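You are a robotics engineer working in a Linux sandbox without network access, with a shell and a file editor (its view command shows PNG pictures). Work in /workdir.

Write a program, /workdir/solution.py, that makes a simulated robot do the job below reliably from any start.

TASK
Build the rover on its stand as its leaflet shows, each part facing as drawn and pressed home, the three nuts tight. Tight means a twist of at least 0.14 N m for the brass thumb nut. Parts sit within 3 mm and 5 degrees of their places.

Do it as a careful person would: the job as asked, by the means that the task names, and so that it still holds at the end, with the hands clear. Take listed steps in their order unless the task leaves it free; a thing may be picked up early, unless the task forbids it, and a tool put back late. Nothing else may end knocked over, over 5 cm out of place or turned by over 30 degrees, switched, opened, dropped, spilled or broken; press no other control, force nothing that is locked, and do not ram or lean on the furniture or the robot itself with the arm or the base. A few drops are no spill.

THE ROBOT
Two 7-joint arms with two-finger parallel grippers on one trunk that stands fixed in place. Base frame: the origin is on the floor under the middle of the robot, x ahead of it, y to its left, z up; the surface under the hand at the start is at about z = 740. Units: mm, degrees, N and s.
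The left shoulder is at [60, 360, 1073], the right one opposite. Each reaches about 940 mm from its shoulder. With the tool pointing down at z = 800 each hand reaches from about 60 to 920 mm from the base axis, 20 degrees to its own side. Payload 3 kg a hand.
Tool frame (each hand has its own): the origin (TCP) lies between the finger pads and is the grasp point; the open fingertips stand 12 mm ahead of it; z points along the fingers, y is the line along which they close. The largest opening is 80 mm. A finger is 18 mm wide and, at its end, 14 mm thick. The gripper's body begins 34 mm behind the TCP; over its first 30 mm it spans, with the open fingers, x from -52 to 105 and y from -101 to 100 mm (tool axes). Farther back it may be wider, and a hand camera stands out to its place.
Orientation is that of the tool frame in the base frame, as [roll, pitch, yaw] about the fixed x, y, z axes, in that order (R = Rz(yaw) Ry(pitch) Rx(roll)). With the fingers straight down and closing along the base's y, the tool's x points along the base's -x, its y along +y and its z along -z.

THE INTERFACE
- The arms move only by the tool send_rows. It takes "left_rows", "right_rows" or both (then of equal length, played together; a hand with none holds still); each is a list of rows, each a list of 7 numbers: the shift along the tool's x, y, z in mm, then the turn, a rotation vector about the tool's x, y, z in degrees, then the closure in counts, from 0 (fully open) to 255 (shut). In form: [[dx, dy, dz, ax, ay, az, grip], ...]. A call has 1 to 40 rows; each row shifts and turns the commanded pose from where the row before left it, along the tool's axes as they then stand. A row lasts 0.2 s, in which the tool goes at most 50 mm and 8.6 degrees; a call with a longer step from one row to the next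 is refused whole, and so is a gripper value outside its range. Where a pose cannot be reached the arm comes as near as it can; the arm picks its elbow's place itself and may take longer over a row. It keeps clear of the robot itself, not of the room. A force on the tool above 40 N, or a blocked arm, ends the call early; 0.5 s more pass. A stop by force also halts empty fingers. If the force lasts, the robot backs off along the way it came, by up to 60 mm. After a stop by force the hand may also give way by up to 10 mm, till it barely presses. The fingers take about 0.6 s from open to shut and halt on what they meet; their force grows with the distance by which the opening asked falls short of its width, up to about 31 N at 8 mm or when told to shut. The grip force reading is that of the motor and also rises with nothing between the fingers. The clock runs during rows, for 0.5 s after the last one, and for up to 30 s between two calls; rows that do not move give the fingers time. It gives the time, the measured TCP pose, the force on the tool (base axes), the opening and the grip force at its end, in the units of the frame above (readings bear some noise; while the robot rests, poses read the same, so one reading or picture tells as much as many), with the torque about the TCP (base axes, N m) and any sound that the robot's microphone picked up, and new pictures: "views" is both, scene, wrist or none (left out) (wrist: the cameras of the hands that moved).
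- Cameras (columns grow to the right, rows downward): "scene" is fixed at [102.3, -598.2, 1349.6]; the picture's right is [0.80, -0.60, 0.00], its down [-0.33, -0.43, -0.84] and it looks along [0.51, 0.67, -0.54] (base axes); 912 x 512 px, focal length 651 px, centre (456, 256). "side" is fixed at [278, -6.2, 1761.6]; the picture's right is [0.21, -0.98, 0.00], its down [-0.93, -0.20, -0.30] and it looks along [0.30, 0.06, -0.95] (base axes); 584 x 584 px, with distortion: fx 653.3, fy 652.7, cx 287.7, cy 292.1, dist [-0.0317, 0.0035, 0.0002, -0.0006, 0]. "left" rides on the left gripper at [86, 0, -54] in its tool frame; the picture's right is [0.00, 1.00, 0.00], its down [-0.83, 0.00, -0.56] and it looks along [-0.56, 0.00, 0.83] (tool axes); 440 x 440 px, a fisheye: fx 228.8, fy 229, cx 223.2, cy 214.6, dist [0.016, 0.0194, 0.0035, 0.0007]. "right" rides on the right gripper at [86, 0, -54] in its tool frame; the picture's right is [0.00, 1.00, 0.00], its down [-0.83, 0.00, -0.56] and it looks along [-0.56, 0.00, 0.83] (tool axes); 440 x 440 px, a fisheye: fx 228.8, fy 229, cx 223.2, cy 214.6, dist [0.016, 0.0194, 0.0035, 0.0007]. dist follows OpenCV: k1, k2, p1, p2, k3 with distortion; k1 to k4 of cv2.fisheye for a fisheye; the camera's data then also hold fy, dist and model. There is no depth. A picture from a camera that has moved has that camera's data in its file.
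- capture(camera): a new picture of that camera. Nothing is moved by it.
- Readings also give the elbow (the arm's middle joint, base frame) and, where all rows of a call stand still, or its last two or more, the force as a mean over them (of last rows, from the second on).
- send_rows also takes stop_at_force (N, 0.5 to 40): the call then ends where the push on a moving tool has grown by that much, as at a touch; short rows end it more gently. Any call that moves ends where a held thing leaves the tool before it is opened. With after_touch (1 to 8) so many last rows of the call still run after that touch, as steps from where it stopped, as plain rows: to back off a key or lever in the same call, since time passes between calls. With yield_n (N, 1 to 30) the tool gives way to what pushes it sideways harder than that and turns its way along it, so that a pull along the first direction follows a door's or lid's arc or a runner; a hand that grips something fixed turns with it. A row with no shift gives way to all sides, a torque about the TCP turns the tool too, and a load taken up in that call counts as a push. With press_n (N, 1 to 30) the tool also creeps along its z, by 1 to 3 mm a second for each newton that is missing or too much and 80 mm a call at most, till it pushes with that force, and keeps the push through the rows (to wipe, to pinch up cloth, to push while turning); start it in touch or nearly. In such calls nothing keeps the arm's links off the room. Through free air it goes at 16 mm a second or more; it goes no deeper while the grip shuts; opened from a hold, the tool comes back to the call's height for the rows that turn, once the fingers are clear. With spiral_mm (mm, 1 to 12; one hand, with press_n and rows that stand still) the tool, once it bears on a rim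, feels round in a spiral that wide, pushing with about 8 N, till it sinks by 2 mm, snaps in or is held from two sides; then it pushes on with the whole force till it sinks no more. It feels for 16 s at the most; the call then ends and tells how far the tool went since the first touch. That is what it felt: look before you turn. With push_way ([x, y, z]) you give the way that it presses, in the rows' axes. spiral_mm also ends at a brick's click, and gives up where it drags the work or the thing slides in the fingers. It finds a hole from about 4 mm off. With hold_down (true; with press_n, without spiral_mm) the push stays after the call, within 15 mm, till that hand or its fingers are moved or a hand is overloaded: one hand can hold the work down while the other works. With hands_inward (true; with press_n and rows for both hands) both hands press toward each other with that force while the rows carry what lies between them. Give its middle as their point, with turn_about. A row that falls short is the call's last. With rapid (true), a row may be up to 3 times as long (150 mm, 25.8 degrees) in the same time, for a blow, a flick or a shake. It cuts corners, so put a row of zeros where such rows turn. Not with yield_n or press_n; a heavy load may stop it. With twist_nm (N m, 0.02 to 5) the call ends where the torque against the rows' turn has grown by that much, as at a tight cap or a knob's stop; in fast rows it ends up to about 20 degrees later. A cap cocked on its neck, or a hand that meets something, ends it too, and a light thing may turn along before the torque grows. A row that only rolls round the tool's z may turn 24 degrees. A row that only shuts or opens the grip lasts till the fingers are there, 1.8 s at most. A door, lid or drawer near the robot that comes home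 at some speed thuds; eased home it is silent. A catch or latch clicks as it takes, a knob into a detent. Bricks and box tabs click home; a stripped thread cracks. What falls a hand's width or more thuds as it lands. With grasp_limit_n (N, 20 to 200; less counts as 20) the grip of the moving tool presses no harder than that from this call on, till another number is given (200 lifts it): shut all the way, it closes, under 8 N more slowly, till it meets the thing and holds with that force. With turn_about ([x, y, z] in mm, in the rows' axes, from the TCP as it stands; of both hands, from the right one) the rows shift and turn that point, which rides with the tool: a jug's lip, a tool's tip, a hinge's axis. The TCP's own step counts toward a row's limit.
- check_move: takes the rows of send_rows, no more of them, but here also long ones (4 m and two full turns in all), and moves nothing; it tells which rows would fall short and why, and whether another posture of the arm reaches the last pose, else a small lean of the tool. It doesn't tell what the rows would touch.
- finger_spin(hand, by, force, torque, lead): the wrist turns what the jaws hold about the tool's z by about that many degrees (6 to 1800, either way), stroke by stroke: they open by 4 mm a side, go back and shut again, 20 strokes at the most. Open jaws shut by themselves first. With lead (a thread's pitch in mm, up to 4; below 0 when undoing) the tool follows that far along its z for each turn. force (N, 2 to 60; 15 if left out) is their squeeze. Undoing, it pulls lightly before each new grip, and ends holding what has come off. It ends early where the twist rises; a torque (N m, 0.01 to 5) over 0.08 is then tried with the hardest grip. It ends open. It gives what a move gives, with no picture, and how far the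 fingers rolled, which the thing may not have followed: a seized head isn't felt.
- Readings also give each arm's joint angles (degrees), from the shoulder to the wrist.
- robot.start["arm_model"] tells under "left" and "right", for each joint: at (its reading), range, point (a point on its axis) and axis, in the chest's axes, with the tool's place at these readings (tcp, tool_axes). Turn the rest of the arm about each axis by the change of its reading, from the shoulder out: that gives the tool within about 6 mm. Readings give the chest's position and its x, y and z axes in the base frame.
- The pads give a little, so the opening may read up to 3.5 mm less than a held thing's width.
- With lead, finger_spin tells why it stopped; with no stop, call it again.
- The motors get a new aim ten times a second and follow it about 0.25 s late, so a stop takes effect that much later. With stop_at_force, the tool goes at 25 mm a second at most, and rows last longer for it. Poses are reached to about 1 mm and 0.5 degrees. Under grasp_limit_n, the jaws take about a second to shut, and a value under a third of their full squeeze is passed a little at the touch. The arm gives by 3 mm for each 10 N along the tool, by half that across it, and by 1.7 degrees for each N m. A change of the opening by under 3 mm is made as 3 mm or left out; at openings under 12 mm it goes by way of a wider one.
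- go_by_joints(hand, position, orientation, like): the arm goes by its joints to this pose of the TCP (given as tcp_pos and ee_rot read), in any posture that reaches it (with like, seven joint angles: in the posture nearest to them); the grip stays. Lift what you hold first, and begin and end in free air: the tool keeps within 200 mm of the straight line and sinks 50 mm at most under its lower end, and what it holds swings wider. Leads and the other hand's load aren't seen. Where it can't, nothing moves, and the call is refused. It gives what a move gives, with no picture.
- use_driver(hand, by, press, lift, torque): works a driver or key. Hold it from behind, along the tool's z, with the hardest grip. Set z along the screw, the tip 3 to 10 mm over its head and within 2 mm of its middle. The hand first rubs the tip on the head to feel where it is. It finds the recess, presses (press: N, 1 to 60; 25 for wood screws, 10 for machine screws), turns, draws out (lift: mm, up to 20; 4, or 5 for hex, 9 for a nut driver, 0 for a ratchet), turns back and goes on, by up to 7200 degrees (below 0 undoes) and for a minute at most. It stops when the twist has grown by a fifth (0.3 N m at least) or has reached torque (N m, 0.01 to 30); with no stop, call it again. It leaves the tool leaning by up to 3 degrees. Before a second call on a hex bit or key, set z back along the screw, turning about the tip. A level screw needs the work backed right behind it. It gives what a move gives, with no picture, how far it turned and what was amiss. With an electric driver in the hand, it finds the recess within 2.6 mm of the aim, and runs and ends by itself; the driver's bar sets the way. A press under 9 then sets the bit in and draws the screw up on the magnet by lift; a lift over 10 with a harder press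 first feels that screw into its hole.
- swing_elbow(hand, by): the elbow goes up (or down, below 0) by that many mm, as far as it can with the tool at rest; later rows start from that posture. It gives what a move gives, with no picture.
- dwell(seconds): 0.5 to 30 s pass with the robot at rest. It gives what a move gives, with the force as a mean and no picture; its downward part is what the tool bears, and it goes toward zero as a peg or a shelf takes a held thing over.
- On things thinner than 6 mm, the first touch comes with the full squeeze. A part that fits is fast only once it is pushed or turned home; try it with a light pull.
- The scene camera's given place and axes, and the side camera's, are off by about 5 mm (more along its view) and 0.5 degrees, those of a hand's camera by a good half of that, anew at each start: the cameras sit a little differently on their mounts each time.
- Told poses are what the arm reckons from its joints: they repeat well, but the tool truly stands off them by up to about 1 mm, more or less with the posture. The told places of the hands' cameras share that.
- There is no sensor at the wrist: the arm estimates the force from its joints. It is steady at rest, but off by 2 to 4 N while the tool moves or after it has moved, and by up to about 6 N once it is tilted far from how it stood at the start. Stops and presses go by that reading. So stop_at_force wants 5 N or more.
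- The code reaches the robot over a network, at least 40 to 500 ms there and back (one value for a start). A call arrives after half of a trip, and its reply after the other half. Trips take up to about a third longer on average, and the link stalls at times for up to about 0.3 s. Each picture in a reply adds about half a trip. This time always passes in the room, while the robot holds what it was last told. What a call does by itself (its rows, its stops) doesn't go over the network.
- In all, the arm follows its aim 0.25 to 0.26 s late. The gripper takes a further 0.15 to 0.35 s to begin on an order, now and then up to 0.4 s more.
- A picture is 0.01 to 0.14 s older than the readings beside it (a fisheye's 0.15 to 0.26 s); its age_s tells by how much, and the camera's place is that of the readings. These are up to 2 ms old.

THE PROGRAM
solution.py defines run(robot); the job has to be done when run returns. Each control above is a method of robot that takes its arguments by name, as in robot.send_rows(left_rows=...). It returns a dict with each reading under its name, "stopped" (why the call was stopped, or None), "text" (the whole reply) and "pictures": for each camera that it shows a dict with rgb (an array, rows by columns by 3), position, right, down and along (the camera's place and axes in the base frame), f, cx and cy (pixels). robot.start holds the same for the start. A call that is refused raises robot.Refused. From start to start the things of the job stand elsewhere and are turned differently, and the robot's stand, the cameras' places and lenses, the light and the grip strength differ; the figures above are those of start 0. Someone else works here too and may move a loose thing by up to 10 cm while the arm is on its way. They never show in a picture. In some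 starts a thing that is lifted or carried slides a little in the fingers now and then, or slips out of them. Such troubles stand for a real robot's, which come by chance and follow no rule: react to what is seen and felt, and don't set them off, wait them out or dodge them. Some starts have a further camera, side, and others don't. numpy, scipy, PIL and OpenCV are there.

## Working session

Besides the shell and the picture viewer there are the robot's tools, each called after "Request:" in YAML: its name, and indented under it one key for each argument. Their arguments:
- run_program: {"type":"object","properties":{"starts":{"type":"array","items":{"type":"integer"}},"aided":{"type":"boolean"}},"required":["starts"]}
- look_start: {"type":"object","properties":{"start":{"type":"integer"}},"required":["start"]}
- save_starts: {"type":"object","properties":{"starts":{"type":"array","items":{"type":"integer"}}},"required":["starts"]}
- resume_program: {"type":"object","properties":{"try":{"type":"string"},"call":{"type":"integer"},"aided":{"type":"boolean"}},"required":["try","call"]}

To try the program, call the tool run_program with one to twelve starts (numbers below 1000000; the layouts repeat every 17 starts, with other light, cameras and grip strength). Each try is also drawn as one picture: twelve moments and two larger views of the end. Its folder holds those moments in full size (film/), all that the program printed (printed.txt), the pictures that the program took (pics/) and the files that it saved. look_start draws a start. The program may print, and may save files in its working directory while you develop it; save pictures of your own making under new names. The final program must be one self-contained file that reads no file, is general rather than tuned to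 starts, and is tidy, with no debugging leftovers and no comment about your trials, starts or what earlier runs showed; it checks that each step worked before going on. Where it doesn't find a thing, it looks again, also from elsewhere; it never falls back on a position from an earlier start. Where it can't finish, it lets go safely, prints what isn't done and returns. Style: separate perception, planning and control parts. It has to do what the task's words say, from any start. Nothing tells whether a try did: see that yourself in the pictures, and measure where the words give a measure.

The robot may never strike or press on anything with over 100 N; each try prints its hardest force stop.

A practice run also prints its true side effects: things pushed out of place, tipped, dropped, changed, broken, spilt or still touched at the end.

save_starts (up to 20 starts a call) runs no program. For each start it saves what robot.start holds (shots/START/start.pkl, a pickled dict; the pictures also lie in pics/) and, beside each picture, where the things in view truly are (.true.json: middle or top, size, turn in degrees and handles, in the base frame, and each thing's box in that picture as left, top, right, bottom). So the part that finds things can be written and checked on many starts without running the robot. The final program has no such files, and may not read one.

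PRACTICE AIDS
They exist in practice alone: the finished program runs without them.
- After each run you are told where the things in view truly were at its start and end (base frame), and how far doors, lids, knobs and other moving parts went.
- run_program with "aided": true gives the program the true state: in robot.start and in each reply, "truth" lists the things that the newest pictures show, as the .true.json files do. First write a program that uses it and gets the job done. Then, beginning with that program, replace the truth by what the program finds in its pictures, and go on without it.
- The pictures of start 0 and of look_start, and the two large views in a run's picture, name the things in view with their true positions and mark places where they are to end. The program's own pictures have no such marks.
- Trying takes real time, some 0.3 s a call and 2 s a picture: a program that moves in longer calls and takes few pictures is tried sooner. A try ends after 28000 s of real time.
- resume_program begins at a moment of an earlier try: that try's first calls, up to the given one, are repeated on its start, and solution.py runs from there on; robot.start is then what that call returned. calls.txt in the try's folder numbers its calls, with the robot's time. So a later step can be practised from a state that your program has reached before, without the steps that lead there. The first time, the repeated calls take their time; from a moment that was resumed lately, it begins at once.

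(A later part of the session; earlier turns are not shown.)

Request:
run_program:
  starts: [143,144,145,146,147,148,149,150,151,152,153,154]

```text
start 143: the program ran to its end; ended at 1530 s after 1096 calls; force stops 0; side effects: none; picture: runs/014_start143/film.png
truly, at the start (base frame, mm): controller deck middle [799.0, 138.0, 750.0], turned 176.0 degrees; spacer sleeve middle [573.0, -308.0, 754.0], turned -154.0 degrees; spacer sleeve middle [661.0, 245.0, 754.0], turned 59.0 degrees; spacer sleeve middle [818.0, -250.0, 754.0], turned 103.0 degrees; yellow gear motor middle [595.0, 236.0, 751.0], turned 102.0 degrees; rover wheel middle [656.0, 95.0, 771.0], turned 0.0 degrees; battery middle [594.0, 103.0, 747.0], turned -106.0 degrees; blue gear motor middle [548.0, -222.0, 751.0], turned -89.0 degrees; rover wheel middle [656.0, -235.0, 771.0], turned -180.0 degrees; battery middle [527.0, 54.0, 747.0], turned -116.0 degrees; brass thumb nut middle [639.0, -367.0, 748.0], turned 134.0 degrees; brass thumb nut middle [855.0, -216.0, 748.0], turned -12.0 degrees; brass thumb nut middle [743.0, -241.0, 748.0], turned 11.0 degrees; driver module middle [860.0, -157.0, 750.0], turned 156.0 degrees; radio module middle [906.0, -328.0, 760.0], turned -83.0 degrees; range sensor middle [620.0, -181.0, 754.0], turned 16.0 degrees
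truly, at the end (base frame, mm): controller deck middle [746.0, -69.0, 808.0], turned -90.0 degrees; spacer sleeve middle [706.0, -111.0, 784.0], turned 127.0 degrees; spacer sleeve middle [706.0, -29.0, 784.0], turned 37.0 degrees; spacer sleeve middle [788.0, -69.0, 784.0], turned 131.0 degrees; yellow gear motor middle [774.0, -31.0, 781.0], turned -90.0 degrees; rover wheel middle [794.0, -6.0, 781.0], turned 180.0 degrees; battery middle [722.0, -70.0, 779.0], turned -91.0 degrees; blue gear motor middle [774.0, -107.0, 781.0], turned -89.0 degrees; rover wheel middle [794.0, -132.0, 781.0], turned -180.0 degrees; battery middle [690.0, -70.0, 779.0], turned -90.0 degrees; brass thumb nut middle [706.0, -29.0, 809.0], turned -166.0 degrees; brass thumb nut middle [706.0, -111.0, 809.0], turned -55.0 degrees; brass thumb nut middle [788.0, -69.0, 809.0], turned 8.0 degrees; driver module middle [758.0, -36.0, 812.0], turned -90.0 degrees; radio module middle [758.0, -102.0, 821.0], turned -90.0 degrees; range sensor middle [701.0, -69.0, 816.0], turned -91.0 degrees
setback [638] right nut the part slipped out of the fingers
setback [654] right nut the part has moved
setback [657] right nut the part has moved

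start 144: the program ran to its end; ended at 2123 s after 1595 calls; force stops 0; side effects: rover spacer on the floor; picture: runs/014_start144/film.png
truly, at the start (base frame, mm): controller deck middle [720.0, 247.0, 750.0], turned 91.0 degrees; spacer sleeve middle [788.0, -67.0, 754.0], turned 44.0 degrees; spacer sleeve middle [500.0, 322.0, 754.0], turned 6.0 degrees; spacer sleeve middle [617.0, 141.0, 754.0], turned -35.0 degrees; yellow gear motor middle [760.0, 132.0, 751.0], turned -47.0 degrees; rover wheel middle [606.0, 195.0, 771.0], turned 0.0 degrees; battery middle [541.0, 301.0, 747.0], turned -113.0 degrees; blue gear motor middle [508.0, -47.0, 751.0], turned -156.0 degrees; rover wheel middle [606.0, -135.0, 771.0], turned -180.0 degrees; battery middle [501.0, 173.0, 747.0], turned -99.0 degrees; brass thumb nut middle [584.0, -212.0, 748.0], turned -29.0 degrees; brass thumb nut middle [525.0, -210.0, 748.0], turned 6.0 degrees; brass thumb nut middle [793.0, -249.0, 748.0], turned -159.0 degrees; driver module middle [497.0, 50.0, 750.0], turned 89.0 degrees; radio module middle [713.0, -163.0, 760.0], turned -112.0 degrees; range sensor middle [872.0, -250.0, 754.0], turned 41.0 degrees
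truly, at the end (base frame, mm): controller deck middle [720.0, 247.0, 750.0], turned 91.0 degrees; spacer sleeve middle [656.0, 71.0, 784.0], turned -54.0 degrees; spacer sleeve middle [320.0, 239.0, 7.0], turned -118.0 degrees; spacer sleeve middle [738.0, 30.0, 784.0], turned 152.0 degrees; yellow gear motor middle [724.0, 68.0, 781.0], turned -90.0 degrees; rover wheel middle [606.0, 195.0, 771.0], turned 0.0 degrees; battery middle [672.0, 30.0, 779.0], turned -91.0 degrees; blue gear motor middle [724.0, -8.0, 781.0], turned -90.0 degrees; rover wheel middle [606.0, -135.0, 771.0], turned -180.0 degrees; battery middle [640.0, 30.0, 779.0], turned -90.0 degrees; brass thumb nut middle [584.0, -212.0, 748.0], turned -29.0 degrees; brass thumb nut middle [525.0, -210.0, 748.0], turned 6.0 degrees; brass thumb nut middle [793.0, -249.0, 748.0], turned -159.0 degrees; driver module middle [497.0, 50.0, 750.0], turned 89.0 degrees; radio module middle [713.0, -163.0, 760.0], turned -112.0 degrees; range sensor middle [872.0, -250.0, 754.0], turned 41.0 degrees
setback [52] front battery the part isn't between the fingers
setback [85] rear battery the part isn't where it was
setback [108] rear battery the part isn't between the fingers
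drop rear battery
setback [125] rear battery the part slipped out of the fingers
drop bumper
setback [188] bumper the part slipped out of the fingers
drop rear sleeve
setback [336] rear sleeve the part slipped out of the fingers
setback [357] rear sleeve the part isn't between the fingers
drop left sleeve
setback [479] left sleeve the part slipped out of the fingers
drop right sleeve
setback [573] right sleeve the part slipped out of the fingers
setback [718] right sleeve the part isn't found
setback [781] right sleeve the part isn't found
setback [842] right sleeve the part isn't found
setback [904] right sleeve the part isn't found
setback [966] right sleeve the part isn't found
setback [1026] right sleeve the part isn't found
setback [1091] right sleeve the part isn't found
setback [1151] right sleeve the part isn't found
setback [1213] right sleeve the part isn't found
setback [1276] right sleeve the part isn't found
setback [1338] right sleeve the part isn't found
setback [1398] right sleeve the part isn't found
setback [1459] right sleeve the part isn't found
setback [1523] right sleeve the part isn't found
setback [1594] right sleeve the part isn't found
Not done: right sleeve, deck, rear nut, left nut, right nut, sensor, driver module, radio module, left wheel, right wheel (the part isn't found).

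start 145: the program ran to its end; ended at 1821 s after 1181 calls; force stops 0; side effects: none; picture: runs/014_start145/film.png
truly, at the start (base frame, mm): controller deck middle [825.0, 314.0, 750.0], turned 91.0 degrees; spacer sleeve middle [653.0, -211.0, 754.0], turned 83.0 degrees; spacer sleeve middle [736.0, 334.0, 754.0], turned -98.0 degrees; spacer sleeve middle [599.0, -74.0, 754.0], turned -107.0 degrees; yellow gear motor middle [828.0, 180.0, 751.0], turned 12.0 degrees; rover wheel middle [706.0, 195.0, 771.0], turned 0.0 degrees; battery middle [634.0, 281.0, 747.0], turned -103.0 degrees; blue gear motor middle [566.0, 134.0, 751.0], turned 161.0 degrees; rover wheel middle [706.0, -135.0, 771.0], turned -180.0 degrees; battery middle [585.0, 249.0, 747.0], turned -85.0 degrees; brass thumb nut middle [739.0, 126.0, 748.0], turned -150.0 degrees; brass thumb nut middle [630.0, -149.0, 748.0], turned 150.0 degrees; brass thumb nut middle [607.0, 25.0, 748.0], turned -137.0 degrees; driver module middle [879.0, 192.0, 750.0], turned -162.0 degrees; radio module middle [644.0, -79.0, 760.0], turned -45.0 degrees; range sensor middle [712.0, -63.0, 754.0], turned -113.0 degrees
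truly, at the end (base frame, mm): controller deck middle [796.0, 31.0, 808.0], turned -90.0 degrees; spacer sleeve middle [756.0, -10.0, 784.0], turned 145.0 degrees; spacer sleeve middle [838.0, 30.0, 784.0], turned 108.0 degrees; spacer sleeve middle [756.0, 72.0, 784.0], turned -145.0 degrees; yellow gear motor middle [824.0, 69.0, 781.0], turned -90.0 degrees; rover wheel middle [844.0, 94.0, 781.0], turned -180.0 degrees; battery middle [740.0, 30.0, 779.0], turned -90.0 degrees; blue gear motor middle [824.0, -7.0, 781.0], turned -90.0 degrees; rover wheel middle [844.0, -32.0, 781.0], turned 0.0 degrees; battery middle [772.0, 30.0, 779.0], turned -90.0 degrees; brass thumb nut middle [838.0, 31.0, 809.0], turned -79.0 degrees; brass thumb nut middle [756.0, -11.0, 809.0], turned -166.0 degrees; brass thumb nut middle [756.0, 71.0, 809.0], turned -164.0 degrees; driver module middle [808.0, 63.0, 812.0], turned -90.0 degrees; radio module middle [807.0, -3.0, 821.0], turned -90.0 degrees; range sensor middle [751.0, 31.0, 816.0], turned -90.0 degrees
setback [154] yellow motor the part slipped out of the fingers

start 146: the program ran to its end; ended at 1824 s after 1258 calls; force stops 0; side effects: none; picture: runs/014_start146/film.png
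truly, at the start (base frame, mm): controller deck middle [775.0, 157.0, 750.0], turned -67.0 degrees; spacer sleeve middle [595.0, -119.0, 754.0], turned -53.0 degrees; spacer sleeve middle [518.0, -203.0, 754.0], turned 86.0 degrees; spacer sleeve middle [644.0, -270.0, 754.0], turned 118.0 degrees; yellow gear motor middle [552.0, 149.0, 751.0], turned 178.0 degrees; rover wheel middle [656.0, 145.0, 771.0], turned 0.0 degrees; battery middle [630.0, 202.0, 747.0], turned -87.0 degrees; blue gear motor middle [729.0, -130.0, 751.0], turned -99.0 degrees; rover wheel middle [656.0, -185.0, 771.0], turned -180.0 degrees; battery middle [592.0, 275.0, 747.0], turned -104.0 degrees; brass thumb nut middle [517.0, 25.0, 748.0], turned -144.0 degrees; brass thumb nut middle [500.0, -50.0, 748.0], turned 61.0 degrees; brass thumb nut middle [549.0, -59.0, 748.0], turned 89.0 degrees; driver module middle [647.0, 88.0, 750.0], turned 85.0 degrees; radio module middle [736.0, -248.0, 760.0], turned 146.0 degrees; range sensor middle [824.0, -247.0, 754.0], turned -16.0 degrees
truly, at the end (base frame, mm): controller deck middle [746.0, -19.0, 808.0], turned -90.0 degrees; spacer sleeve middle [705.0, 22.0, 784.0], turned -178.0 degrees; spacer sleeve middle [706.0, -61.0, 784.0], turned 18.0 degrees; spacer sleeve middle [788.0, -19.0, 784.0], turned 71.0 degrees; yellow gear motor middle [774.0, 19.0, 781.0], turned -90.0 degrees; rover wheel middle [794.0, 44.0, 781.0], turned 0.0 degrees; battery middle [690.0, -20.0, 779.0], turned -90.0 degrees; blue gear motor middle [774.0, -57.0, 781.0], turned -90.0 degrees; rover wheel middle [794.0, -82.0, 781.0], turned -180.0 degrees; battery middle [722.0, -20.0, 779.0], turned -90.0 degrees; brass thumb nut middle [788.0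, -19.0, 809.0], turned 112.0 degrees; brass thumb nut middle [706.0, -61.0, 809.0], turned -15.0 degrees; brass thumb nut middle [706.0, 21.0, 809.0], turned 52.0 degrees; driver module middle [758.0, 14.0, 812.0], turned -90.0 degrees; radio module middle [758.0, -52.0, 821.0], turned -90.0 degrees; range sensor middle [701.0, -19.0, 816.0], turned -90.0 degrees
drop rear battery
setback [95] rear battery the part slipped out of the fingers
drop yellow motor
setback [222] yellow motor the part slipped out of the fingers
drop blue motor
setback [288] blue motor the part slipped out of the fingers
drop left sleeve
setback [425] left sleeve the part slipped out of the fingers
drop sensor
setback [1000] sensor the part slipped out of the fingers
drop left wheel
setback [1177] left wheel the part slipped out of the fingers

start 147: the program ran to its end; ended at 1376 s after 911 calls; force stops 0; side effects: none; picture: runs/014_start147/film.png
truly, at the start (base frame, mm): controller deck middle [749.0, 146.0, 750.0], turned 0.0 degrees; spacer sleeve middle [517.0, 177.0, 754.0], turned 7.0 degrees; spacer sleeve middle [461.0, 96.0, 754.0], turned -178.0 degrees; spacer sleeve middle [511.0, -294.0, 754.0], turned 7.0 degrees; yellow gear motor middle [643.0, 197.0, 751.0], turned -135.0 degrees; rover wheel middle [606.0, 95.0, 771.0], turned 0.0 degrees; battery middle [520.0, 57.0, 747.0], turned -122.0 degrees; blue gear motor middle [552.0, -374.0, 751.0], turned -13.0 degrees; rover wheel middle [606.0, -235.0, 771.0], turned -180.0 degrees; battery middle [467.0, 203.0, 747.0], turned -73.0 degrees; brass thumb nut middle [543.0, -122.0, 748.0], turned -100.0 degrees; brass thumb nut middle [628.0, -171.0, 748.0], turned -58.0 degrees;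 brass thumb nut middle [688.0, -220.0, 748.0], turned -72.0 degrees; driver module middle [519.0, -10.0, 750.0], turned 43.0 degrees; radio module middle [529.0, -221.0, 760.0], turned -148.0 degrees; range sensor middle [631.0, -326.0, 754.0], turned -116.0 degrees
truly, at the end (base frame, mm): controller deck middle [696.0, -69.0, 808.0], turned -90.0 degrees; spacer sleeve middle [656.0, -111.0, 784.0], turned -44.0 degrees; spacer sleeve middle [739.0, -69.0, 784.0], turned -107.0 degrees; spacer sleeve middle [656.0, -28.0, 784.0], turned 80.0 degrees; yellow gear motor middle [724.0, -31.0, 781.0], turned -90.0 degrees; rover wheel middle [744.0, -6.0, 781.0], turned 1.0 degrees; battery middle [640.0, -69.0, 779.0], turned -90.0 degrees; blue gear motor middle [724.0, -107.0, 781.0], turned -90.0 degrees; rover wheel middle [744.0, -132.0, 781.0], turned 0.0 degrees; battery middle [672.0, -69.0, 779.0], turned -90.0 degrees; brass thumb nut middle [656.0, -28.0, 809.0], turned -65.0 degrees; brass thumb nut middle [656.0, -110.0, 809.0], turned -4.0 degrees; brass thumb nut middle [738.0, -69.0, 809.0], turned -94.0 degrees; driver module middle [708.0, -36.0, 812.0], turned -90.0 degrees; radio module middle [708.0, -102.0, 821.0], turned -89.0 degrees; range sensor middle [651.0, -70.0, 816.0], turned -90.0 degrees

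start 148: the program ran to its end; ended at 2998 s after 1535 calls; force stops 0; side effects: none; picture: runs/014_start148/film.png
truly, at the start (base frame, mm): controller deck middle [829.0, 130.0, 750.0], turned -81.0 degrees; spacer sleeve middle [562.0, -247.0, 754.0], turned 166.0 degrees; spacer sleeve middle [749.0, -164.0, 754.0], turned -21.0 degrees; spacer sleeve middle [583.0, -11.0, 754.0], turned -109.0 degrees; yellow gear motor middle [629.0, -98.0, 751.0], turned -176.0 degrees; rover wheel middle [706.0, 95.0, 771.0], turned 0.0 degrees; battery middle [572.0, 102.0, 747.0], turned -57.0 degrees; blue gear motor middle [793.0, -348.0, 751.0], turned -164.0 degrees; rover wheel middle [706.0, -235.0, 771.0], turned -180.0 degrees; battery middle [682.0, 235.0, 747.0], turned -106.0 degrees; brass thumb nut middle [612.0, -275.0, 748.0], turned 110.0 degrees; brass thumb nut middle [628.0, 103.0, 748.0], turned 83.0 degrees; brass thumb nut middle [890.0, -276.0, 748.0], turned 136.0 degrees; driver module middle [766.0, -276.0, 750.0], turned -128.0 degrees; radio module middle [798.0, -192.0, 760.0], turned -111.0 degrees; range sensor middle [851.0, -180.0, 754.0], turned -81.0 degrees
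truly, at the end (base frame, mm): controller deck middle [796.0, -69.0, 808.0], turned -89.0 degrees; spacer sleeve middle [838.0, -69.0, 784.0], turned -41.0 degrees; spacer sleeve middle [756.0, -110.0, 784.0], turned -36.0 degrees; spacer sleeve middle [756.0, -28.0, 784.0], turned -40.0 degrees; yellow gear motor middle [824.0, -31.0, 781.0], turned -90.0 degrees; rover wheel middle [844.0, -6.0, 781.0], turned -180.0 degrees; battery middle [740.0, -70.0, 779.0], turned -90.0 degrees; blue gear motor middle [824.0, -107.0, 781.0], turned -89.0 degrees; rover wheel middle [845.0, -132.0, 781.0], turned 1.0 degrees; battery middle [772.0, -69.0, 779.0], turned -89.0 degrees; brass thumb nut middle [838.0, -69.0, 809.0], turned 48.0 degrees; brass thumb nut middle [756.0, -29.0, 809.0], turned 127.0 degrees; brass thumb nut middle [756.0, -111.0, 809.0], turned -118.0 degrees; driver module middle [807.0, -36.0, 812.0], turned -89.0 degrees; radio module middle [807.0, -103.0, 821.0], turned -89.0 degrees; range sensor middle [750.0, -70.0, 816.0], turned -89.0 degrees
setback [91] front battery the part isn't between the fingers
setback [99] front battery the part isn't where it was
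drop blue motor
setback [335] blue motor the part slipped out of the fingers
drop rear sleeve
setback [456] rear sleeve the part slipped out of the fingers
drop driver module
setback [1187] driver module the part slipped out of the fingers
drop radio module
setback [1286] radio module the part slipped out of the fingers
setback [1454] left wheel the part isn't seen in its place
Not sure of the left wheel: the part isn't seen in its place.
drop right wheel
setback [1477] right wheel the part slipped out of the fingers

start 149: the program ran to its end; ended at 1595 s after 1018 calls; force stops 0; side effects: none; picture: runs/014_start149/film.png
truly, at the start (base frame, mm): controller deck middle [723.0, 299.0, 750.0], turned -37.0 degrees; spacer sleeve middle [591.0, -222.0, 754.0], turned -106.0 degrees; spacer sleeve middle [789.0, 9.0, 754.0], turned 161.0 degrees; spacer sleeve middle [500.0, -71.0, 754.0], turned 106.0 degrees; yellow gear motor middle [691.0, 149.0, 751.0], turned 109.0 degrees; rover wheel middle [606.0, 195.0, 771.0], turned 0.0 degrees; battery middle [540.0, 152.0, 747.0], turned -84.0 degrees; blue gear motor middle [458.0, 60.0, 751.0], turned -21.0 degrees; rover wheel middle [606.0, -135.0, 771.0], turned -180.0 degrees; battery middle [509.0, 224.0, 747.0], turned -65.0 degrees; brass thumb nut middle [731.0, -126.0, 748.0], turned 90.0 degrees; brass thumb nut middle [673.0, -219.0, 748.0], turned 46.0 degrees; brass thumb nut middle [665.0, -171.0, 748.0], turned -91.0 degrees; driver module middle [801.0, -77.0, 750.0], turned 100.0 degrees; radio module middle [828.0, -255.0, 760.0], turned -40.0 degrees; range sensor middle [764.0, -178.0, 754.0], turned -17.0 degrees
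truly, at the end (base frame, mm): controller deck middle [697.0, 30.0, 808.0], turned -90.0 degrees; spacer sleeve middle [656.0, 71.0, 784.0], turned -53.0 degrees; spacer sleeve middle [657.0, -11.0, 784.0], turned 28.0 degrees; spacer sleeve middle [738.0, 30.0, 784.0], turned 120.0 degrees; yellow gear motor middle [724.0, 68.0, 781.0], turned -89.0 degrees; rover wheel middle [744.0, 93.0, 781.0], turned -179.0 degrees; battery middle [640.0, 30.0, 780.0], turned -89.0 degrees; blue gear motor middle [725.0, -8.0, 781.0], turned -90.0 degrees; rover wheel middle [745.0, -33.0, 781.0], turned -180.0 degrees; battery middle [672.0, 30.0, 780.0], turned -89.0 degrees; brass thumb nut middle [738.0, 30.0, 809.0], turned 111.0 degrees; brass thumb nut middle [656.0, 71.0, 809.0], turned 53.0 degrees; brass thumb nut middle [657.0, -11.0, 809.0], turned -66.0 degrees; driver module middle [708.0, 63.0, 812.0], turned -90.0 degrees; radio module middle [708.0, -3.0, 821.0], turned -90.0 degrees; range sensor middle [651.0, 30.0, 816.0], turned -89.0 degrees
setback [295] right sleeve the part sits badly in the fingers

start 150: the program ran to its end; ended at 3289 s after 1878 calls; force stops 0; side effects: rover driver on the floor; picture: runs/014_start150/film.png
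truly, at the start (base frame, mm): controller deck middle [725.0, 207.0, 750.0], turned 160.0 degrees; spacer sleeve middle [539.0, 26.0, 754.0], turned -2.0 degrees; spacer sleeve middle [590.0, -328.0, 754.0], turned 111.0 degrees; spacer sleeve middle [468.0, -196.0, 754.0], turned 44.0 degrees; yellow gear motor middle [508.0, -40.0, 751.0], turned 179.0 degrees; rover wheel middle [606.0, 95.0, 771.0], turned 0.0 degrees; battery middle [562.0, 176.0, 747.0], turned -67.0 degrees; blue gear motor middle [561.0, -164.0, 751.0], turned 169.0 degrees; rover wheel middle [606.0, -235.0, 771.0], turned -180.0 degrees; battery middle [500.0, 213.0, 747.0], turned -73.0 degrees; brass thumb nut middle [508.0, -254.0, 748.0], turned 169.0 degrees; brass thumb nut middle [796.0, -240.0, 748.0], turned -69.0 degrees; brass thumb nut middle [633.0, -190.0, 748.0], turned -133.0 degrees; driver module middle [684.0, 52.0, 750.0], turned -30.0 degrees; radio module middle [702.0, -324.0, 760.0], turned -53.0 degrees; range sensor middle [753.0, -245.0, 754.0], turned 93.0 degrees
truly, at the end (base frame, mm): controller deck middle [696.0, -70.0, 808.0], turned -90.0 degrees; spacer sleeve middle [738.0, -71.0, 784.0], turned -22.0 degrees; spacer sleeve middle [656.0, -29.0, 784.0], turned 162.0 degrees; spacer sleeve middle [656.0, -111.0, 784.0], turned 80.0 degrees; yellow gear motor middle [724.0, -32.0, 781.0], turned -90.0 degrees; rover wheel middle [606.0, 95.0, 771.0], turned 0.0 degrees; battery middle [672.0, -70.0, 780.0], turned -90.0 degrees; blue gear motor middle [724.0, -108.0, 781.0], turned -90.0 degrees; rover wheel middle [606.0, -235.0, 771.0], turned -180.0 degrees; battery middle [640.0, -70.0, 779.0], turned -90.0 degrees; brass thumb nut middle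 [656.0, -29.0, 809.0], turned -173.0 degrees; brass thumb nut middle [656.0, -111.0, 809.0], turned -3.0 degrees; brass thumb nut middle [738.0, -70.0, 809.0], turned 175.0 degrees; driver module middle [269.0, 263.0, 11.0], turned 157.0 degrees; radio module middle [702.0, -324.0, 760.0], turned -53.0 degrees; range sensor middle [651.0, -70.0, 816.0], turned -90.0 degrees
setback [47] front battery the part isn't where it was
drop front battery
setback [76] front battery the part slipped out of the fingers
setback [128] rear battery something is in the way of the hand
drop rear battery
setback [166] rear battery the part slipped out of the fingers
drop yellow motor
setback [274] yellow motor the part slipped out of the fingers
drop deck
setback [456] deck the part slipped out of the fingers
setback [517] rear nut the part sits badly in the fingers
setback [948] driver module the part isn't where it was
drop driver module
setback [1011] driver module the part slipped out of the fingers
setback [1151] driver module the part isn't found
setback [1220] driver module the part isn't found
setback [1284] driver module the part isn't found
setback [1349] driver module the part isn't found
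setback [1410] driver module the part isn't found
setback [1483] driver module the part isn't found
setback [1544] driver module the part isn't found
setback [1593] driver module the part isn't found
setback [1652] driver module the part isn't found
setback [1701] driver module the part isn't found
setback [1747] driver module the part isn't found
setback [1807] driver module the part isn't found
setback [1875] driver module the part isn't found
Not done: driver module, radio module, left wheel, right wheel (the part isn't found).

start 151: the program ran to its end; ended at 1460 s after 923 calls; force stops 0; side effects: none; picture: runs/014_start151/film.png
truly, at the start (base frame, mm): controller deck middle [728.0, 73.0, 750.0], turned 3.0 degrees; spacer sleeve middle [585.0, -165.0, 754.0], turned 140.0 degrees; spacer sleeve middle [723.0, 167.0, 754.0], turned -151.0 degrees; spacer sleeve middle [482.0, -146.0, 754.0], turned -47.0 degrees; yellow gear motor middle [482.0, 244.0, 751.0], turned 69.0 degrees; rover wheel middle [606.0, 95.0, 771.0], turned 0.0 degrees; battery middle [620.0, 243.0, 747.0], turned -124.0 degrees; blue gear motor middle [708.0, -307.0, 751.0], turned 45.0 degrees; rover wheel middle [606.0, -235.0, 771.0], turned -180.0 degrees; battery middle [545.0, 177.0, 747.0], turned -130.0 degrees; brass thumb nut middle [788.0, -200.0, 748.0], turned 97.0 degrees; brass thumb nut middle [556.0, -344.0, 748.0], turned -106.0 degrees; brass thumb nut middle [534.0, -239.0, 748.0], turned 69.0 degrees; driver module middle [477.0, -89.0, 750.0], turned 64.0 degrees; radio module middle [530.0, -177.0, 760.0], turned -124.0 degrees; range sensor middle [578.0, -287.0, 754.0], turned -156.0 degrees
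truly, at the end (base frame, mm): controller deck middle [696.0, -69.0, 808.0], turned -90.0 degrees; spacer sleeve middle [737.0, -69.0, 784.0], turned 119.0 degrees; spacer sleeve middle [656.0, -28.0, 784.0], turned 155.0 degrees; spacer sleeve middle [656.0, -111.0, 784.0], turned -152.0 degrees; yellow gear motor middle [724.0, -31.0, 781.0], turned -89.0 degrees; rover wheel middle [743.0, -6.0, 781.0], turned -180.0 degrees; battery middle [640.0, -70.0, 779.0], turned -90.0 degrees; blue gear motor middle [724.0, -107.0, 781.0], turned -90.0 degrees; rover wheel middle [744.0, -132.0, 781.0], turned 180.0 degrees; battery middle [672.0, -70.0, 779.0], turned -89.0 degrees; brass thumb nut middle [656.0, -29.0, 809.0], turned 140.0 degrees; brass thumb nut middle [738.0, -69.0, 809.0], turned -29.0 degrees; brass thumb nut middle [656.0, -111.0, 809.0], turned 142.0 degrees; driver module middle [708.0, -36.0, 812.0], turned -90.0 degrees; radio module middle [708.0, -102.0, 821.0], turned -90.0 degrees; range sensor middle [651.0, -69.0, 816.0], turned -90.0 degrees
setback [466] left nut the part isn't between the fingers
setback [469] left nut the part isn't where it was

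start 152: the program ran to its end; ended at 2012 s after 1230 calls; force stops 0; side effects: none; picture: runs/014_start152/film.png
truly, at the start (base frame, mm): controller deck middle [744.0, 257.0, 750.0], turned -91.0 degrees; spacer sleeve middle [448.0, -89.0, 754.0], turned -75.0 degrees; spacer sleeve middle [667.0, -119.0, 754.0], turned 112.0 degrees; spacer sleeve middle [600.0, -62.0, 754.0], turned 107.0 degrees; yellow gear motor middle [686.0, 356.0, 751.0], turned -101.0 degrees; rover wheel middle [606.0, 195.0, 771.0], turned 0.0 degrees; battery middle [578.0, 321.0, 747.0], turned -85.0 degrees; blue gear motor middle [735.0, -175.0, 751.0], turned -51.0 degrees; rover wheel middle [606.0, -135.0, 771.0], turned -180.0 degrees; battery middle [517.0, 320.0, 747.0], turned -82.0 degrees; brass thumb nut middle [591.0, 140.0, 748.0], turned 161.0 degrees; brass thumb nut middle [734.0, -103.0, 748.0], turned 87.0 degrees; brass thumb nut middle [642.0, -201.0, 748.0], turned 174.0 degrees; driver module middle [522.0, -17.0, 750.0], turned 39.0 degrees; radio module middle [536.0, -227.0, 760.0], turned 166.0 degrees; range sensor middle [857.0, -185.0, 754.0], turned -70.0 degrees
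truly, at the end (base frame, mm): controller deck middle [696.0, 30.0, 808.0], turned -91.0 degrees; spacer sleeve middle [656.0, -10.0, 784.0], turned -169.0 degrees; spacer sleeve middle [657.0, 72.0, 784.0], turned 156.0 degrees; spacer sleeve middle [738.0, 29.0, 784.0], turned 144.0 degrees; yellow gear motor middle [724.0, 68.0, 781.0], turned -90.0 degrees; rover wheel middle [606.0, 195.0, 771.0], turned 0.0 degrees; battery middle [640.0, 30.0, 779.0], turned -91.0 degrees; blue gear motor middle [724.0, -8.0, 781.0], turned -91.0 degrees; rover wheel middle [606.0, -135.0, 771.0], turned -180.0 degrees; battery middle [672.0, 30.0, 779.0], turned -91.0 degrees; brass thumb nut middle [656.0, -11.0, 809.0], turned 128.0 degrees; brass thumb nut middle [738.0, 29.0, 809.0], turned 89.0 degrees; brass thumb nut middle [657.0, 71.0, 809.0], turned -174.0 degrees; driver module middle [522.0, -17.0, 750.0], turned 39.0 degrees; radio module middle [536.0, -227.0, 760.0], turned 166.0 degrees; range sensor middle [510.0, 177.0, 747.0], turned -178.0 degrees
drop front battery
setback [59] front battery the part slipped out of the fingers
setback [138] bumper the part isn't where it was
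setback [543] left nut the part isn't where it was
drop sensor
setback [840] sensor the part slipped out of the fingers
setback [863] sensor the part isn't between the fingers
setback [872] sensor the part isn't between the fingers
setback [879] sensor the part isn't between the fingers
setback [888] sensor the part isn't between the fingers
Not done: sensor, driver module, radio module, left wheel, right wheel (the part isn't between the fingers).

start 153: the program ran to its end; ended at 1479 s after 909 calls; force stops 0; side effects: none; picture: runs/014_start153/film.png
truly, at the start (base frame, mm): controller deck middle [739.0, 272.0, 750.0], turned -91.0 degrees; spacer sleeve middle [620.0, -192.0, 754.0], turned -126.0 degrees; spacer sleeve middle [525.0, 17.0, 754.0], turned -173.0 degrees; spacer sleeve middle [548.0, 172.0, 754.0], turned 18.0 degrees; yellow gear motor middle [613.0, 308.0, 751.0], turned 98.0 degrees; rover wheel middle [606.0, 195.0, 771.0], turned 0.0 degrees; battery middle [539.0, 302.0, 747.0], turned -74.0 degrees; blue gear motor middle [493.0, -108.0, 751.0], turned -42.0 degrees; rover wheel middle [606.0, -135.0, 771.0], turned -180.0 degrees; battery middle [475.0, 159.0, 747.0], turned -117.0 degrees; brass thumb nut middle [751.0, -111.0, 748.0], turned -59.0 degrees; brass thumb nut middle [491.0, -251.0, 748.0], turned 114.0 degrees; brass thumb nut middle [685.0, -128.0, 748.0], turned -168.0 degrees; driver module middle [757.0, -258.0, 750.0], turned -96.0 degrees; radio module middle [574.0, -77.0, 760.0], turned 115.0 degrees; range sensor middle [518.0, 91.0, 754.0], turned -136.0 degrees
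truly, at the end (base frame, mm): controller deck middle [696.0, 31.0, 808.0], turned -90.0 degrees; spacer sleeve middle [656.0, 71.0, 784.0], turned -100.0 degrees; spacer sleeve middle [738.0, 31.0, 784.0], turned -163.0 degrees; spacer sleeve middle [656.0, -10.0, 784.0], turned 47.0 degrees; yellow gear motor middle [724.0, 69.0, 781.0], turned -89.0 degrees; rover wheel middle [744.0, 94.0, 781.0], turned -180.0 degrees; battery middle [672.0, 31.0, 779.0], turned -90.0 degrees; blue gear motor middle [724.0, -7.0, 781.0], turned -90.0 degrees; rover wheel middle [745.0, -32.0, 781.0], turned 180.0 degrees; battery middle [640.0, 30.0, 779.0], turned -90.0 degrees; brass thumb nut middle [656.0, 71.0, 809.0], turned 44.0 degrees; brass thumb nut middle [657.0, -11.0, 809.0], turned 170.0 degrees; brass thumb nut middle [738.0, 31.0, 809.0], turned -143.0 degrees; driver module middle [708.0, 64.0, 812.0], turned -90.0 degrees; radio module middle [708.0, -2.0, 821.0], turned -89.0 degrees; range sensor middle [651.0, 31.0, 816.0], turned -90.0 degrees

start 154: the program ran to its end; ended at 1191 s after 778 calls; force stops 0; side effects: none; picture: runs/014_start154/film.png
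truly, at the start (base frame, mm): controller deck middle [761.0, 223.0, 750.0], turned -100.0 degrees; spacer sleeve middle [503.0, -288.0, 754.0], turned 176.0 degrees; spacer sleeve middle [550.0, -5.0, 754.0], turned 4.0 degrees; spacer sleeve middle [673.0, -216.0, 754.0], turned 2.0 degrees; yellow gear motor middle [693.0, 110.0, 751.0], turned 1.0 degrees; rover wheel middle [606.0, 145.0, 771.0], turned 0.0 degrees; battery middle [657.0, 275.0, 747.0], turned -79.0 degrees; blue gear motor middle [644.0, -261.0, 751.0], turned 89.0 degrees; rover wheel middle [606.0, -185.0, 771.0], turned -180.0 degrees; battery middle [478.0, 233.0, 747.0], turned -76.0 degrees; brass thumb nut middle [511.0, -236.0, 748.0], turned -13.0 degrees; brass thumb nut middle [468.0, 70.0, 748.0], turned 155.0 degrees; brass thumb nut middle [665.0, -131.0, 748.0], turned 97.0 degrees; driver module middle [737.0, -193.0, 750.0], turned 143.0 degrees; radio module middle [497.0, -63.0, 760.0], turned 65.0 degrees; range sensor middle [840.0, -276.0, 754.0], turned 108.0 degrees
truly, at the end (base frame, mm): controller deck middle [713.0, 115.0, 750.0], turned 108.0 degrees; spacer sleeve middle [655.0, -61.0, 784.0], turned 90.0 degrees; spacer sleeve middle [737.0, -20.0, 784.0], turned 33.0 degrees; spacer sleeve middle [656.0, 21.0, 784.0], turned 81.0 degrees; yellow gear motor middle [724.0, 18.0, 781.0], turned -90.0 degrees; rover wheel middle [605.0, 144.0, 771.0], turned -3.0 degrees; battery middle [640.0, -20.0, 779.0], turned -91.0 degrees; blue gear motor middle [724.0, -58.0, 781.0], turned -91.0 degrees; rover wheel middle [606.0, -185.0, 771.0], turned -180.0 degrees; battery middle [672.0, -20.0, 779.0], turned -90.0 degrees; brass thumb nut middle [511.0,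 -236.0, 748.0], turned -13.0 degrees; brass thumb nut middle [468.0, 70.0, 748.0], turned 155.0 degrees; brass thumb nut middle [665.0, -131.0, 748.0], turned 97.0 degrees; driver module middle [737.0, -193.0, 750.0], turned 143.0 degrees; radio module middle [497.0, -63.0, 760.0], turned 65.0 degrees; range sensor middle [840.0, -276.0, 754.0], turned 108.0 degrees
drop bumper
setback [130] bumper the part slipped out of the fingers
drop yellow motor
setback [357] yellow motor the part slipped out of the fingers
drop rear sleeve
setback [451] rear sleeve the part slipped out of the fingers
drop deck
setback [600] deck the part slipped out of the fingers
setback [612] deck there is no way to take the part
setback [623] deck there is no way to take the part
setback [635] deck there is no way to take the part
setback [647] deck there is no way to take the part
setback [658] deck there is no way to take the part
setback [669] deck there is no way to take the part
setback [681] deck there is no way to take the part
setback [692] deck there is no way to take the part
setback [704] deck there is no way to take the part
setback [716] deck there is no way to take the part
setback [728] deck there is no way to take the part
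setback [740] deck there is no way to take the part
setback [752] deck there is no way to take the part
setback [764] deck there is no way to take the part
setback [775] deck there is no way to take the part
Not done: deck, rear nut, left nut, right nut, sensor, driver module, radio module, left wheel, right wheel (there is no way to take the part).
```

```bash
cd /workdir && cat dev/lg.sh && f() { grep -v "^\[[0-9]* t=[0-9]*\]    \. \|    pic " runs/$1/log.txt | awk -F'[][ ]' -v a=$2 -v b=$3 '$2>=a && $2<=b' | cut -c1-230; }; echo 148; f 014_start148 1380 1535; echo 152; f 014_start152 815 1000
```

```text
#!/bin/bash
# RUN from to [.]  (with "." the calls too)
f=/workdir/runs/$1/log.txt
if [ "$4" = "." ]; then awk -F'[[ ]' -v a=$2 -v b=$3 '$2>=a && $2<=b' $f | grep -v '   pic ' | sed -e 's/ T \[[^]]*\]//' -e 's/stopped in row/STOP/' -e 's/ (\(left\|right\) hand)//' -e "s/'stop_at_force'/sf/" -e 's/  */ /g' -e 's/the force on the tool changed by as much as was asked.*/touch/' | cut -c1-${5:-190}
else awk -F'[[ ]' -v a=$2 -v b=$3 '$2>=a && $2<=b' $f | grep -v '   pic \|\]    \. ' | sed 's/  */ /g' | cut -c1-170; fi
148
[1381 t=2704] confirm radio 0.97 [ 0.3 -0.4  0.4]
[1390 t=2722]   slide [0. 0. 0.] score 0.61234146 width 33.10 33.10
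[1397 t=2734]   felt radio module 7.99
[1398 t=2742]   spiral radio module 5.20 lateral [ 0.3 -2.1  5.2] False
[1401 t=2745]   slide [0. 0. 0.] score 0.5807585 width 33.10 33.10
[1408 t=2758]   felt radio module 6.58
[1409 t=2769]   spiral radio module 4.47 lateral [-0.9 -2.3  4.5] False
[1413 t=2775]   pressed radio module -0.42 True
[1417 t=2781] seat radio module 1.00 [-0.6 -0.6  0.2] rover [-0.1  0.2  0.   0.  -0.2  0. ]
[1417 t=2781] DONE radio module True
[1417 t=2781] ===== left wheel
[1421 t=2791] take wheel [705.   94.8 771. ] left cost 4.4 tilt -18 rough False width 55.6 pick 0.1 open 72 place 2.8 [599.  36.  30. -93.] [699.  25.  16. -81.]
[1425 t=2797] confirm wheel 0.87 [-0.2  1.1 -0.2]
[1429 t=2804] confirm wheel 0.98 [-0.   1.   0.2]
[1440 t=2819]   slide [0. 0. 0.] score 0.5930233 width 55.10 55.10
[1447 t=2832]   felt left wheel -1.02
[1450 t=2837]   pressed left wheel -2.01 True
[1454 t=2842] seat left wheel 0.66 [1.3 2.  5. ] rover [-0.7 -3.3  1.6 -0.   0.1 -0.7]
[1454 t=2842] SETBACK the part isn't seen in its place
[1454 t=2842] DONE left wheel True
[1454 t=2842] ===== right wheel
[1458 t=2854] take wheel [ 705.9 -234.3  771. ] right cost 2.9 tilt -24 rough False width 55.6 pick 0.2 open 72 place 1.2 [ 577.   40.   39. -114.] [699.  50.  29. -97.]
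[1464 t=2864] confirm wheel 0.83 [-0.5  1.2 -0.2]
[1468 t=2870] confirm wheel 0.92 [-0.4  1.3 -0.2]
[1474 t=2880] DROP right wheel [ 739.4 -214.   812.9] tilt 0.00
[1477 t=2885] SETBACK the part slipped out of the fingers
[1489 t=2905]   search wheel 0 0 4 0.88 [ 899.4 -184.3  767.8] up [-0.0, -0.0, 1.0]
[1489 t=2905]   search wheel 0 0 7 0.32 [ 794.8 -118.6  767.8] up [0.0, 0.0, 1.0]
[1489 t=2905]   search wheel 0 5 4 0.83 [ 900.3 -183.8  767.2] up [0.19, -0.01, 0.98]
[1489 t=2905]   search wheel 0 5 7 0.33 [ 796.3 -115.9  758.4] up [0.0, 0.19, 0.98]
[1489 t=2905]   search wheel 34 5 4 0.31 [806.7 -41.5 805.7] up [-0.28, 0.17, 0.94]
[1489 t=2905]   search wheel 48 5 4 0.21 [817.4 -42.5 818.7] up [-0.1, -0.02, 0.99]
[1489 t=2905]   search wheel 48 5 1 0.13 [ 753.4 -130.9  807.6] up [0.1, -0.13, 0.99]
[1489 t=2905]   search wheel 62 5 4 0.31 [799.4 -73.1 833.7] up [-0.12, -0.04, 0.99]
[1489 t=2905]   search wheel 62 5 6 0.23 [866.5  -0.2 808.4] up [-0.15, -0.97, -0.17]
[1501 t=2939]   search wheel 0 0 4 0.89 [ 899.2 -185.4  767.8] up [0.0, 0.0, 1.0]
[1501 t=2939] discover wheel 0.89 [ 899.2 -185.4  767.8] up [0.0, 0.0, 1.0] yaw -1.49 fallen False
[1501 t=2939] take wheel [ 899.2 -185.3  767.8] right cost 8.0 tilt -18 rough False width 55.6 pick 4.0 open 62 place 2.1 [ 700.   29.   27. -102.] [683.  39.  24. -95.]
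[1505 t=2946] confirm wheel 0.87 [-0.2  1.1  0. ]
[1509 t=2953] confirm wheel 0.96 [1.1 0.3 0.4]
[1518 t=2965]   slide [0. 0. 0.] score 0.54700655 width 54.70 54.70
[1524 t=2976]   felt right wheel -0.84
[1527 t=2981]   pressed right wheel -1.95 True
[1531 t=2986] seat right wheel 0.80 [ 0.4 -0.5  0.2] rover [-0.4  0.5  0.3  0.1 -0.3  0.4]
[1531 t=2986] DONE right wheel True
152
[816 t=1327]   twist 0.11 thread -1.27
[819 t=1330] seat right nut 1.02 [-0.2 -0.4 -0.2] rover [ 0.5 -0.   0.1 -0.1 -0.  -0.5]
[819 t=1330] DONE right nut True
[819 t=1330] ===== sensor
[823 t=1344] take sensor [ 858.3 -186.3  740. ] right cost 6.1 tilt -18 rough False width 43.4 pick 4.0 open 49 place 0.1 [685.  33.   5. -11.] [579.  26.  23.  53.]
[827 t=1350] confirm sensor 0.96 [ 0.   1.4 -0.2]
[831 t=1355] confirm sensor 0.77 [ 2.9 -0.  -0.3]
[837 t=1364] DROP sensor [753.2 -95.6 862.8] tilt 31.20
[840 t=1370] SETBACK the part slipped out of the fingers
[854 t=1388]   search sensor 0 0 2 0.98 [813.1 -87.1 747.6] up [1.0, -0.0, -0.0]
[854 t=1388] discover sensor 0.98 [813.1 -87.1 747.6] up [1.0, -0.0, -0.0] yaw 145.96 fallen True
[854 t=1388] take sensor [828.2 -90.8 746.5] right cost 7.5 tilt 66 rough True width 43.4 pick 1.2 open 59 place 2.5 [662.  28.  30.  58.] [521.  70.  62. -27.]
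[858 t=1399] confirm sensor 0.83 [ 0.2 -0.3  1. ]
[862 t=1404] confirm sensor 0.39 [ 0.6 -0.9 -0.5]
[863 t=1407] SETBACK the part isn't between the fingers
[863 t=1407] take sensor [827.7 -91.  746.7] right cost 10.6 tilt 66 rough True width 43.4 pick 4.4 open 59 place 2.5 [664.  29.  31.  60.] [521.  70.  62. -27.]
[867 t=1411] confirm sensor 0.85 [ 0.2 -0.  -0.1]
[871 t=1416] confirm sensor 0.44 [ 0.5  0.6 -1. ]
[872 t=1419] SETBACK the part isn't between the fingers
[872 t=1419] take sensor [827.6 -91.  746.9] right cost 13.5 tilt 66 rough True width 43.4 pick 7.2 open 59 place 2.5 [663.  29.  32.  61.] [521.  70.  62. -27.]
[874 t=1421] confirm sensor 0.85 [ 0.   0.  -0.3]
[878 t=1426] confirm sensor 0.39 [ 0.6 -1.  -0. ]
[879 t=1429] SETBACK the part isn't between the fingers
[879 t=1429] take sensor [826.9 -90.8 746.9] right cost 16.5 tilt 66 rough True width 43.4 pick 10.2 open 59 place 2.5 [662.  28.  31.  60.] [521.  70.  62. -27.]
[883 t=1433] confirm sensor 0.86 [ 0.1 -0.1  0.7]
[887 t=1439] confirm sensor 0.39 [ 0.4  0.1 -1.4]
[888 t=1441] SETBACK the part isn't between the fingers
[888 t=1441] take sensor [827.3 -91.  747. ] right cost 19.5 tilt 72 rough True width 43.4 pick 4.4 open 77 place 2.1 [675.  36.  20.  50.] [514.  63.  61. -28.]
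[892 t=1446] confirm sensor 0.85 [-0.1  0.2 -0.8]
[896 t=1451] confirm sensor 0.59 [ 0.3 -0.2  0.3]
[921 t=1492]   search sensor 0 0 1 1.09 [ 522.8 -119.7  747.6] up [1.0, 0.0, 0.0]
[921 t=1492] discover sensor 1.09 [ 522.8 -119.7  747.6] up [1.0, 0.0, 0.0] yaw 77.76 fallen True
[921 t=1492] take sensor [ 514.7 -106.5  746.5] right cost 15.0 tilt 66 rough True width 43.4 pick 4.3 open 59 place 2.2 [ 473.   35.   44. -136.] [514.  63.  61. -28.]
[925 t=1502] confirm sensor 0.89 [ 0.2 -0.2 -0.3]
[929 t=1507] confirm sensor 0.61 [ 0.7  0.6 -0.3]
[957 t=1553]   search sensor 0 0 1 1.10 [ 526.6 -125.2  747.6] up [1.0, 0.0, 0.0]
[957 t=1553] discover sensor 1.10 [ 526.6 -125.2  747.6] up [1.0, 0.0, 0.0] yaw 83.27 fallen True
[957 t=1553] take sensor [ 518.7 -111.7  746.5] right cost 19.6 tilt 78 rough True width 43.4 pick 1.4 open 59 place 0.8 [ 458.   24.   30. -120.] [503.  57.  60. -30.]
[960 t=1560] confirm sensor 0.85 [ 0.4 -0.  -0.2]
[964 t=1566] confirm sensor 0.80 [ 0.2 -0.1  0. ]
[985 t=1599]   search sensor 0 0 1 1.09 [ 523.8 -121.7  747.6] up [1.0, 0.0, 0.0]
[985 t=1599] discover sensor 1.09 [ 523.8 -121.7  747.6] up [1.0, 0.0, 0.0] yaw 72.95 fallen True
[990 t=1612] take sensor [ 516.1 -108.2  746.5] left cost 19.2 tilt 90 rough True width 43.4 pick 1.4 open 59 place 0.0 [ 591.   36.    0. -194.] [522.  66.  41. -24.]
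[995 t=1623] confirm sensor 1.00 [ 0.3  0.8 -0.1]
[999 t=1629] confirm sensor 0.88 [-0.   0.1 -0. ]
```

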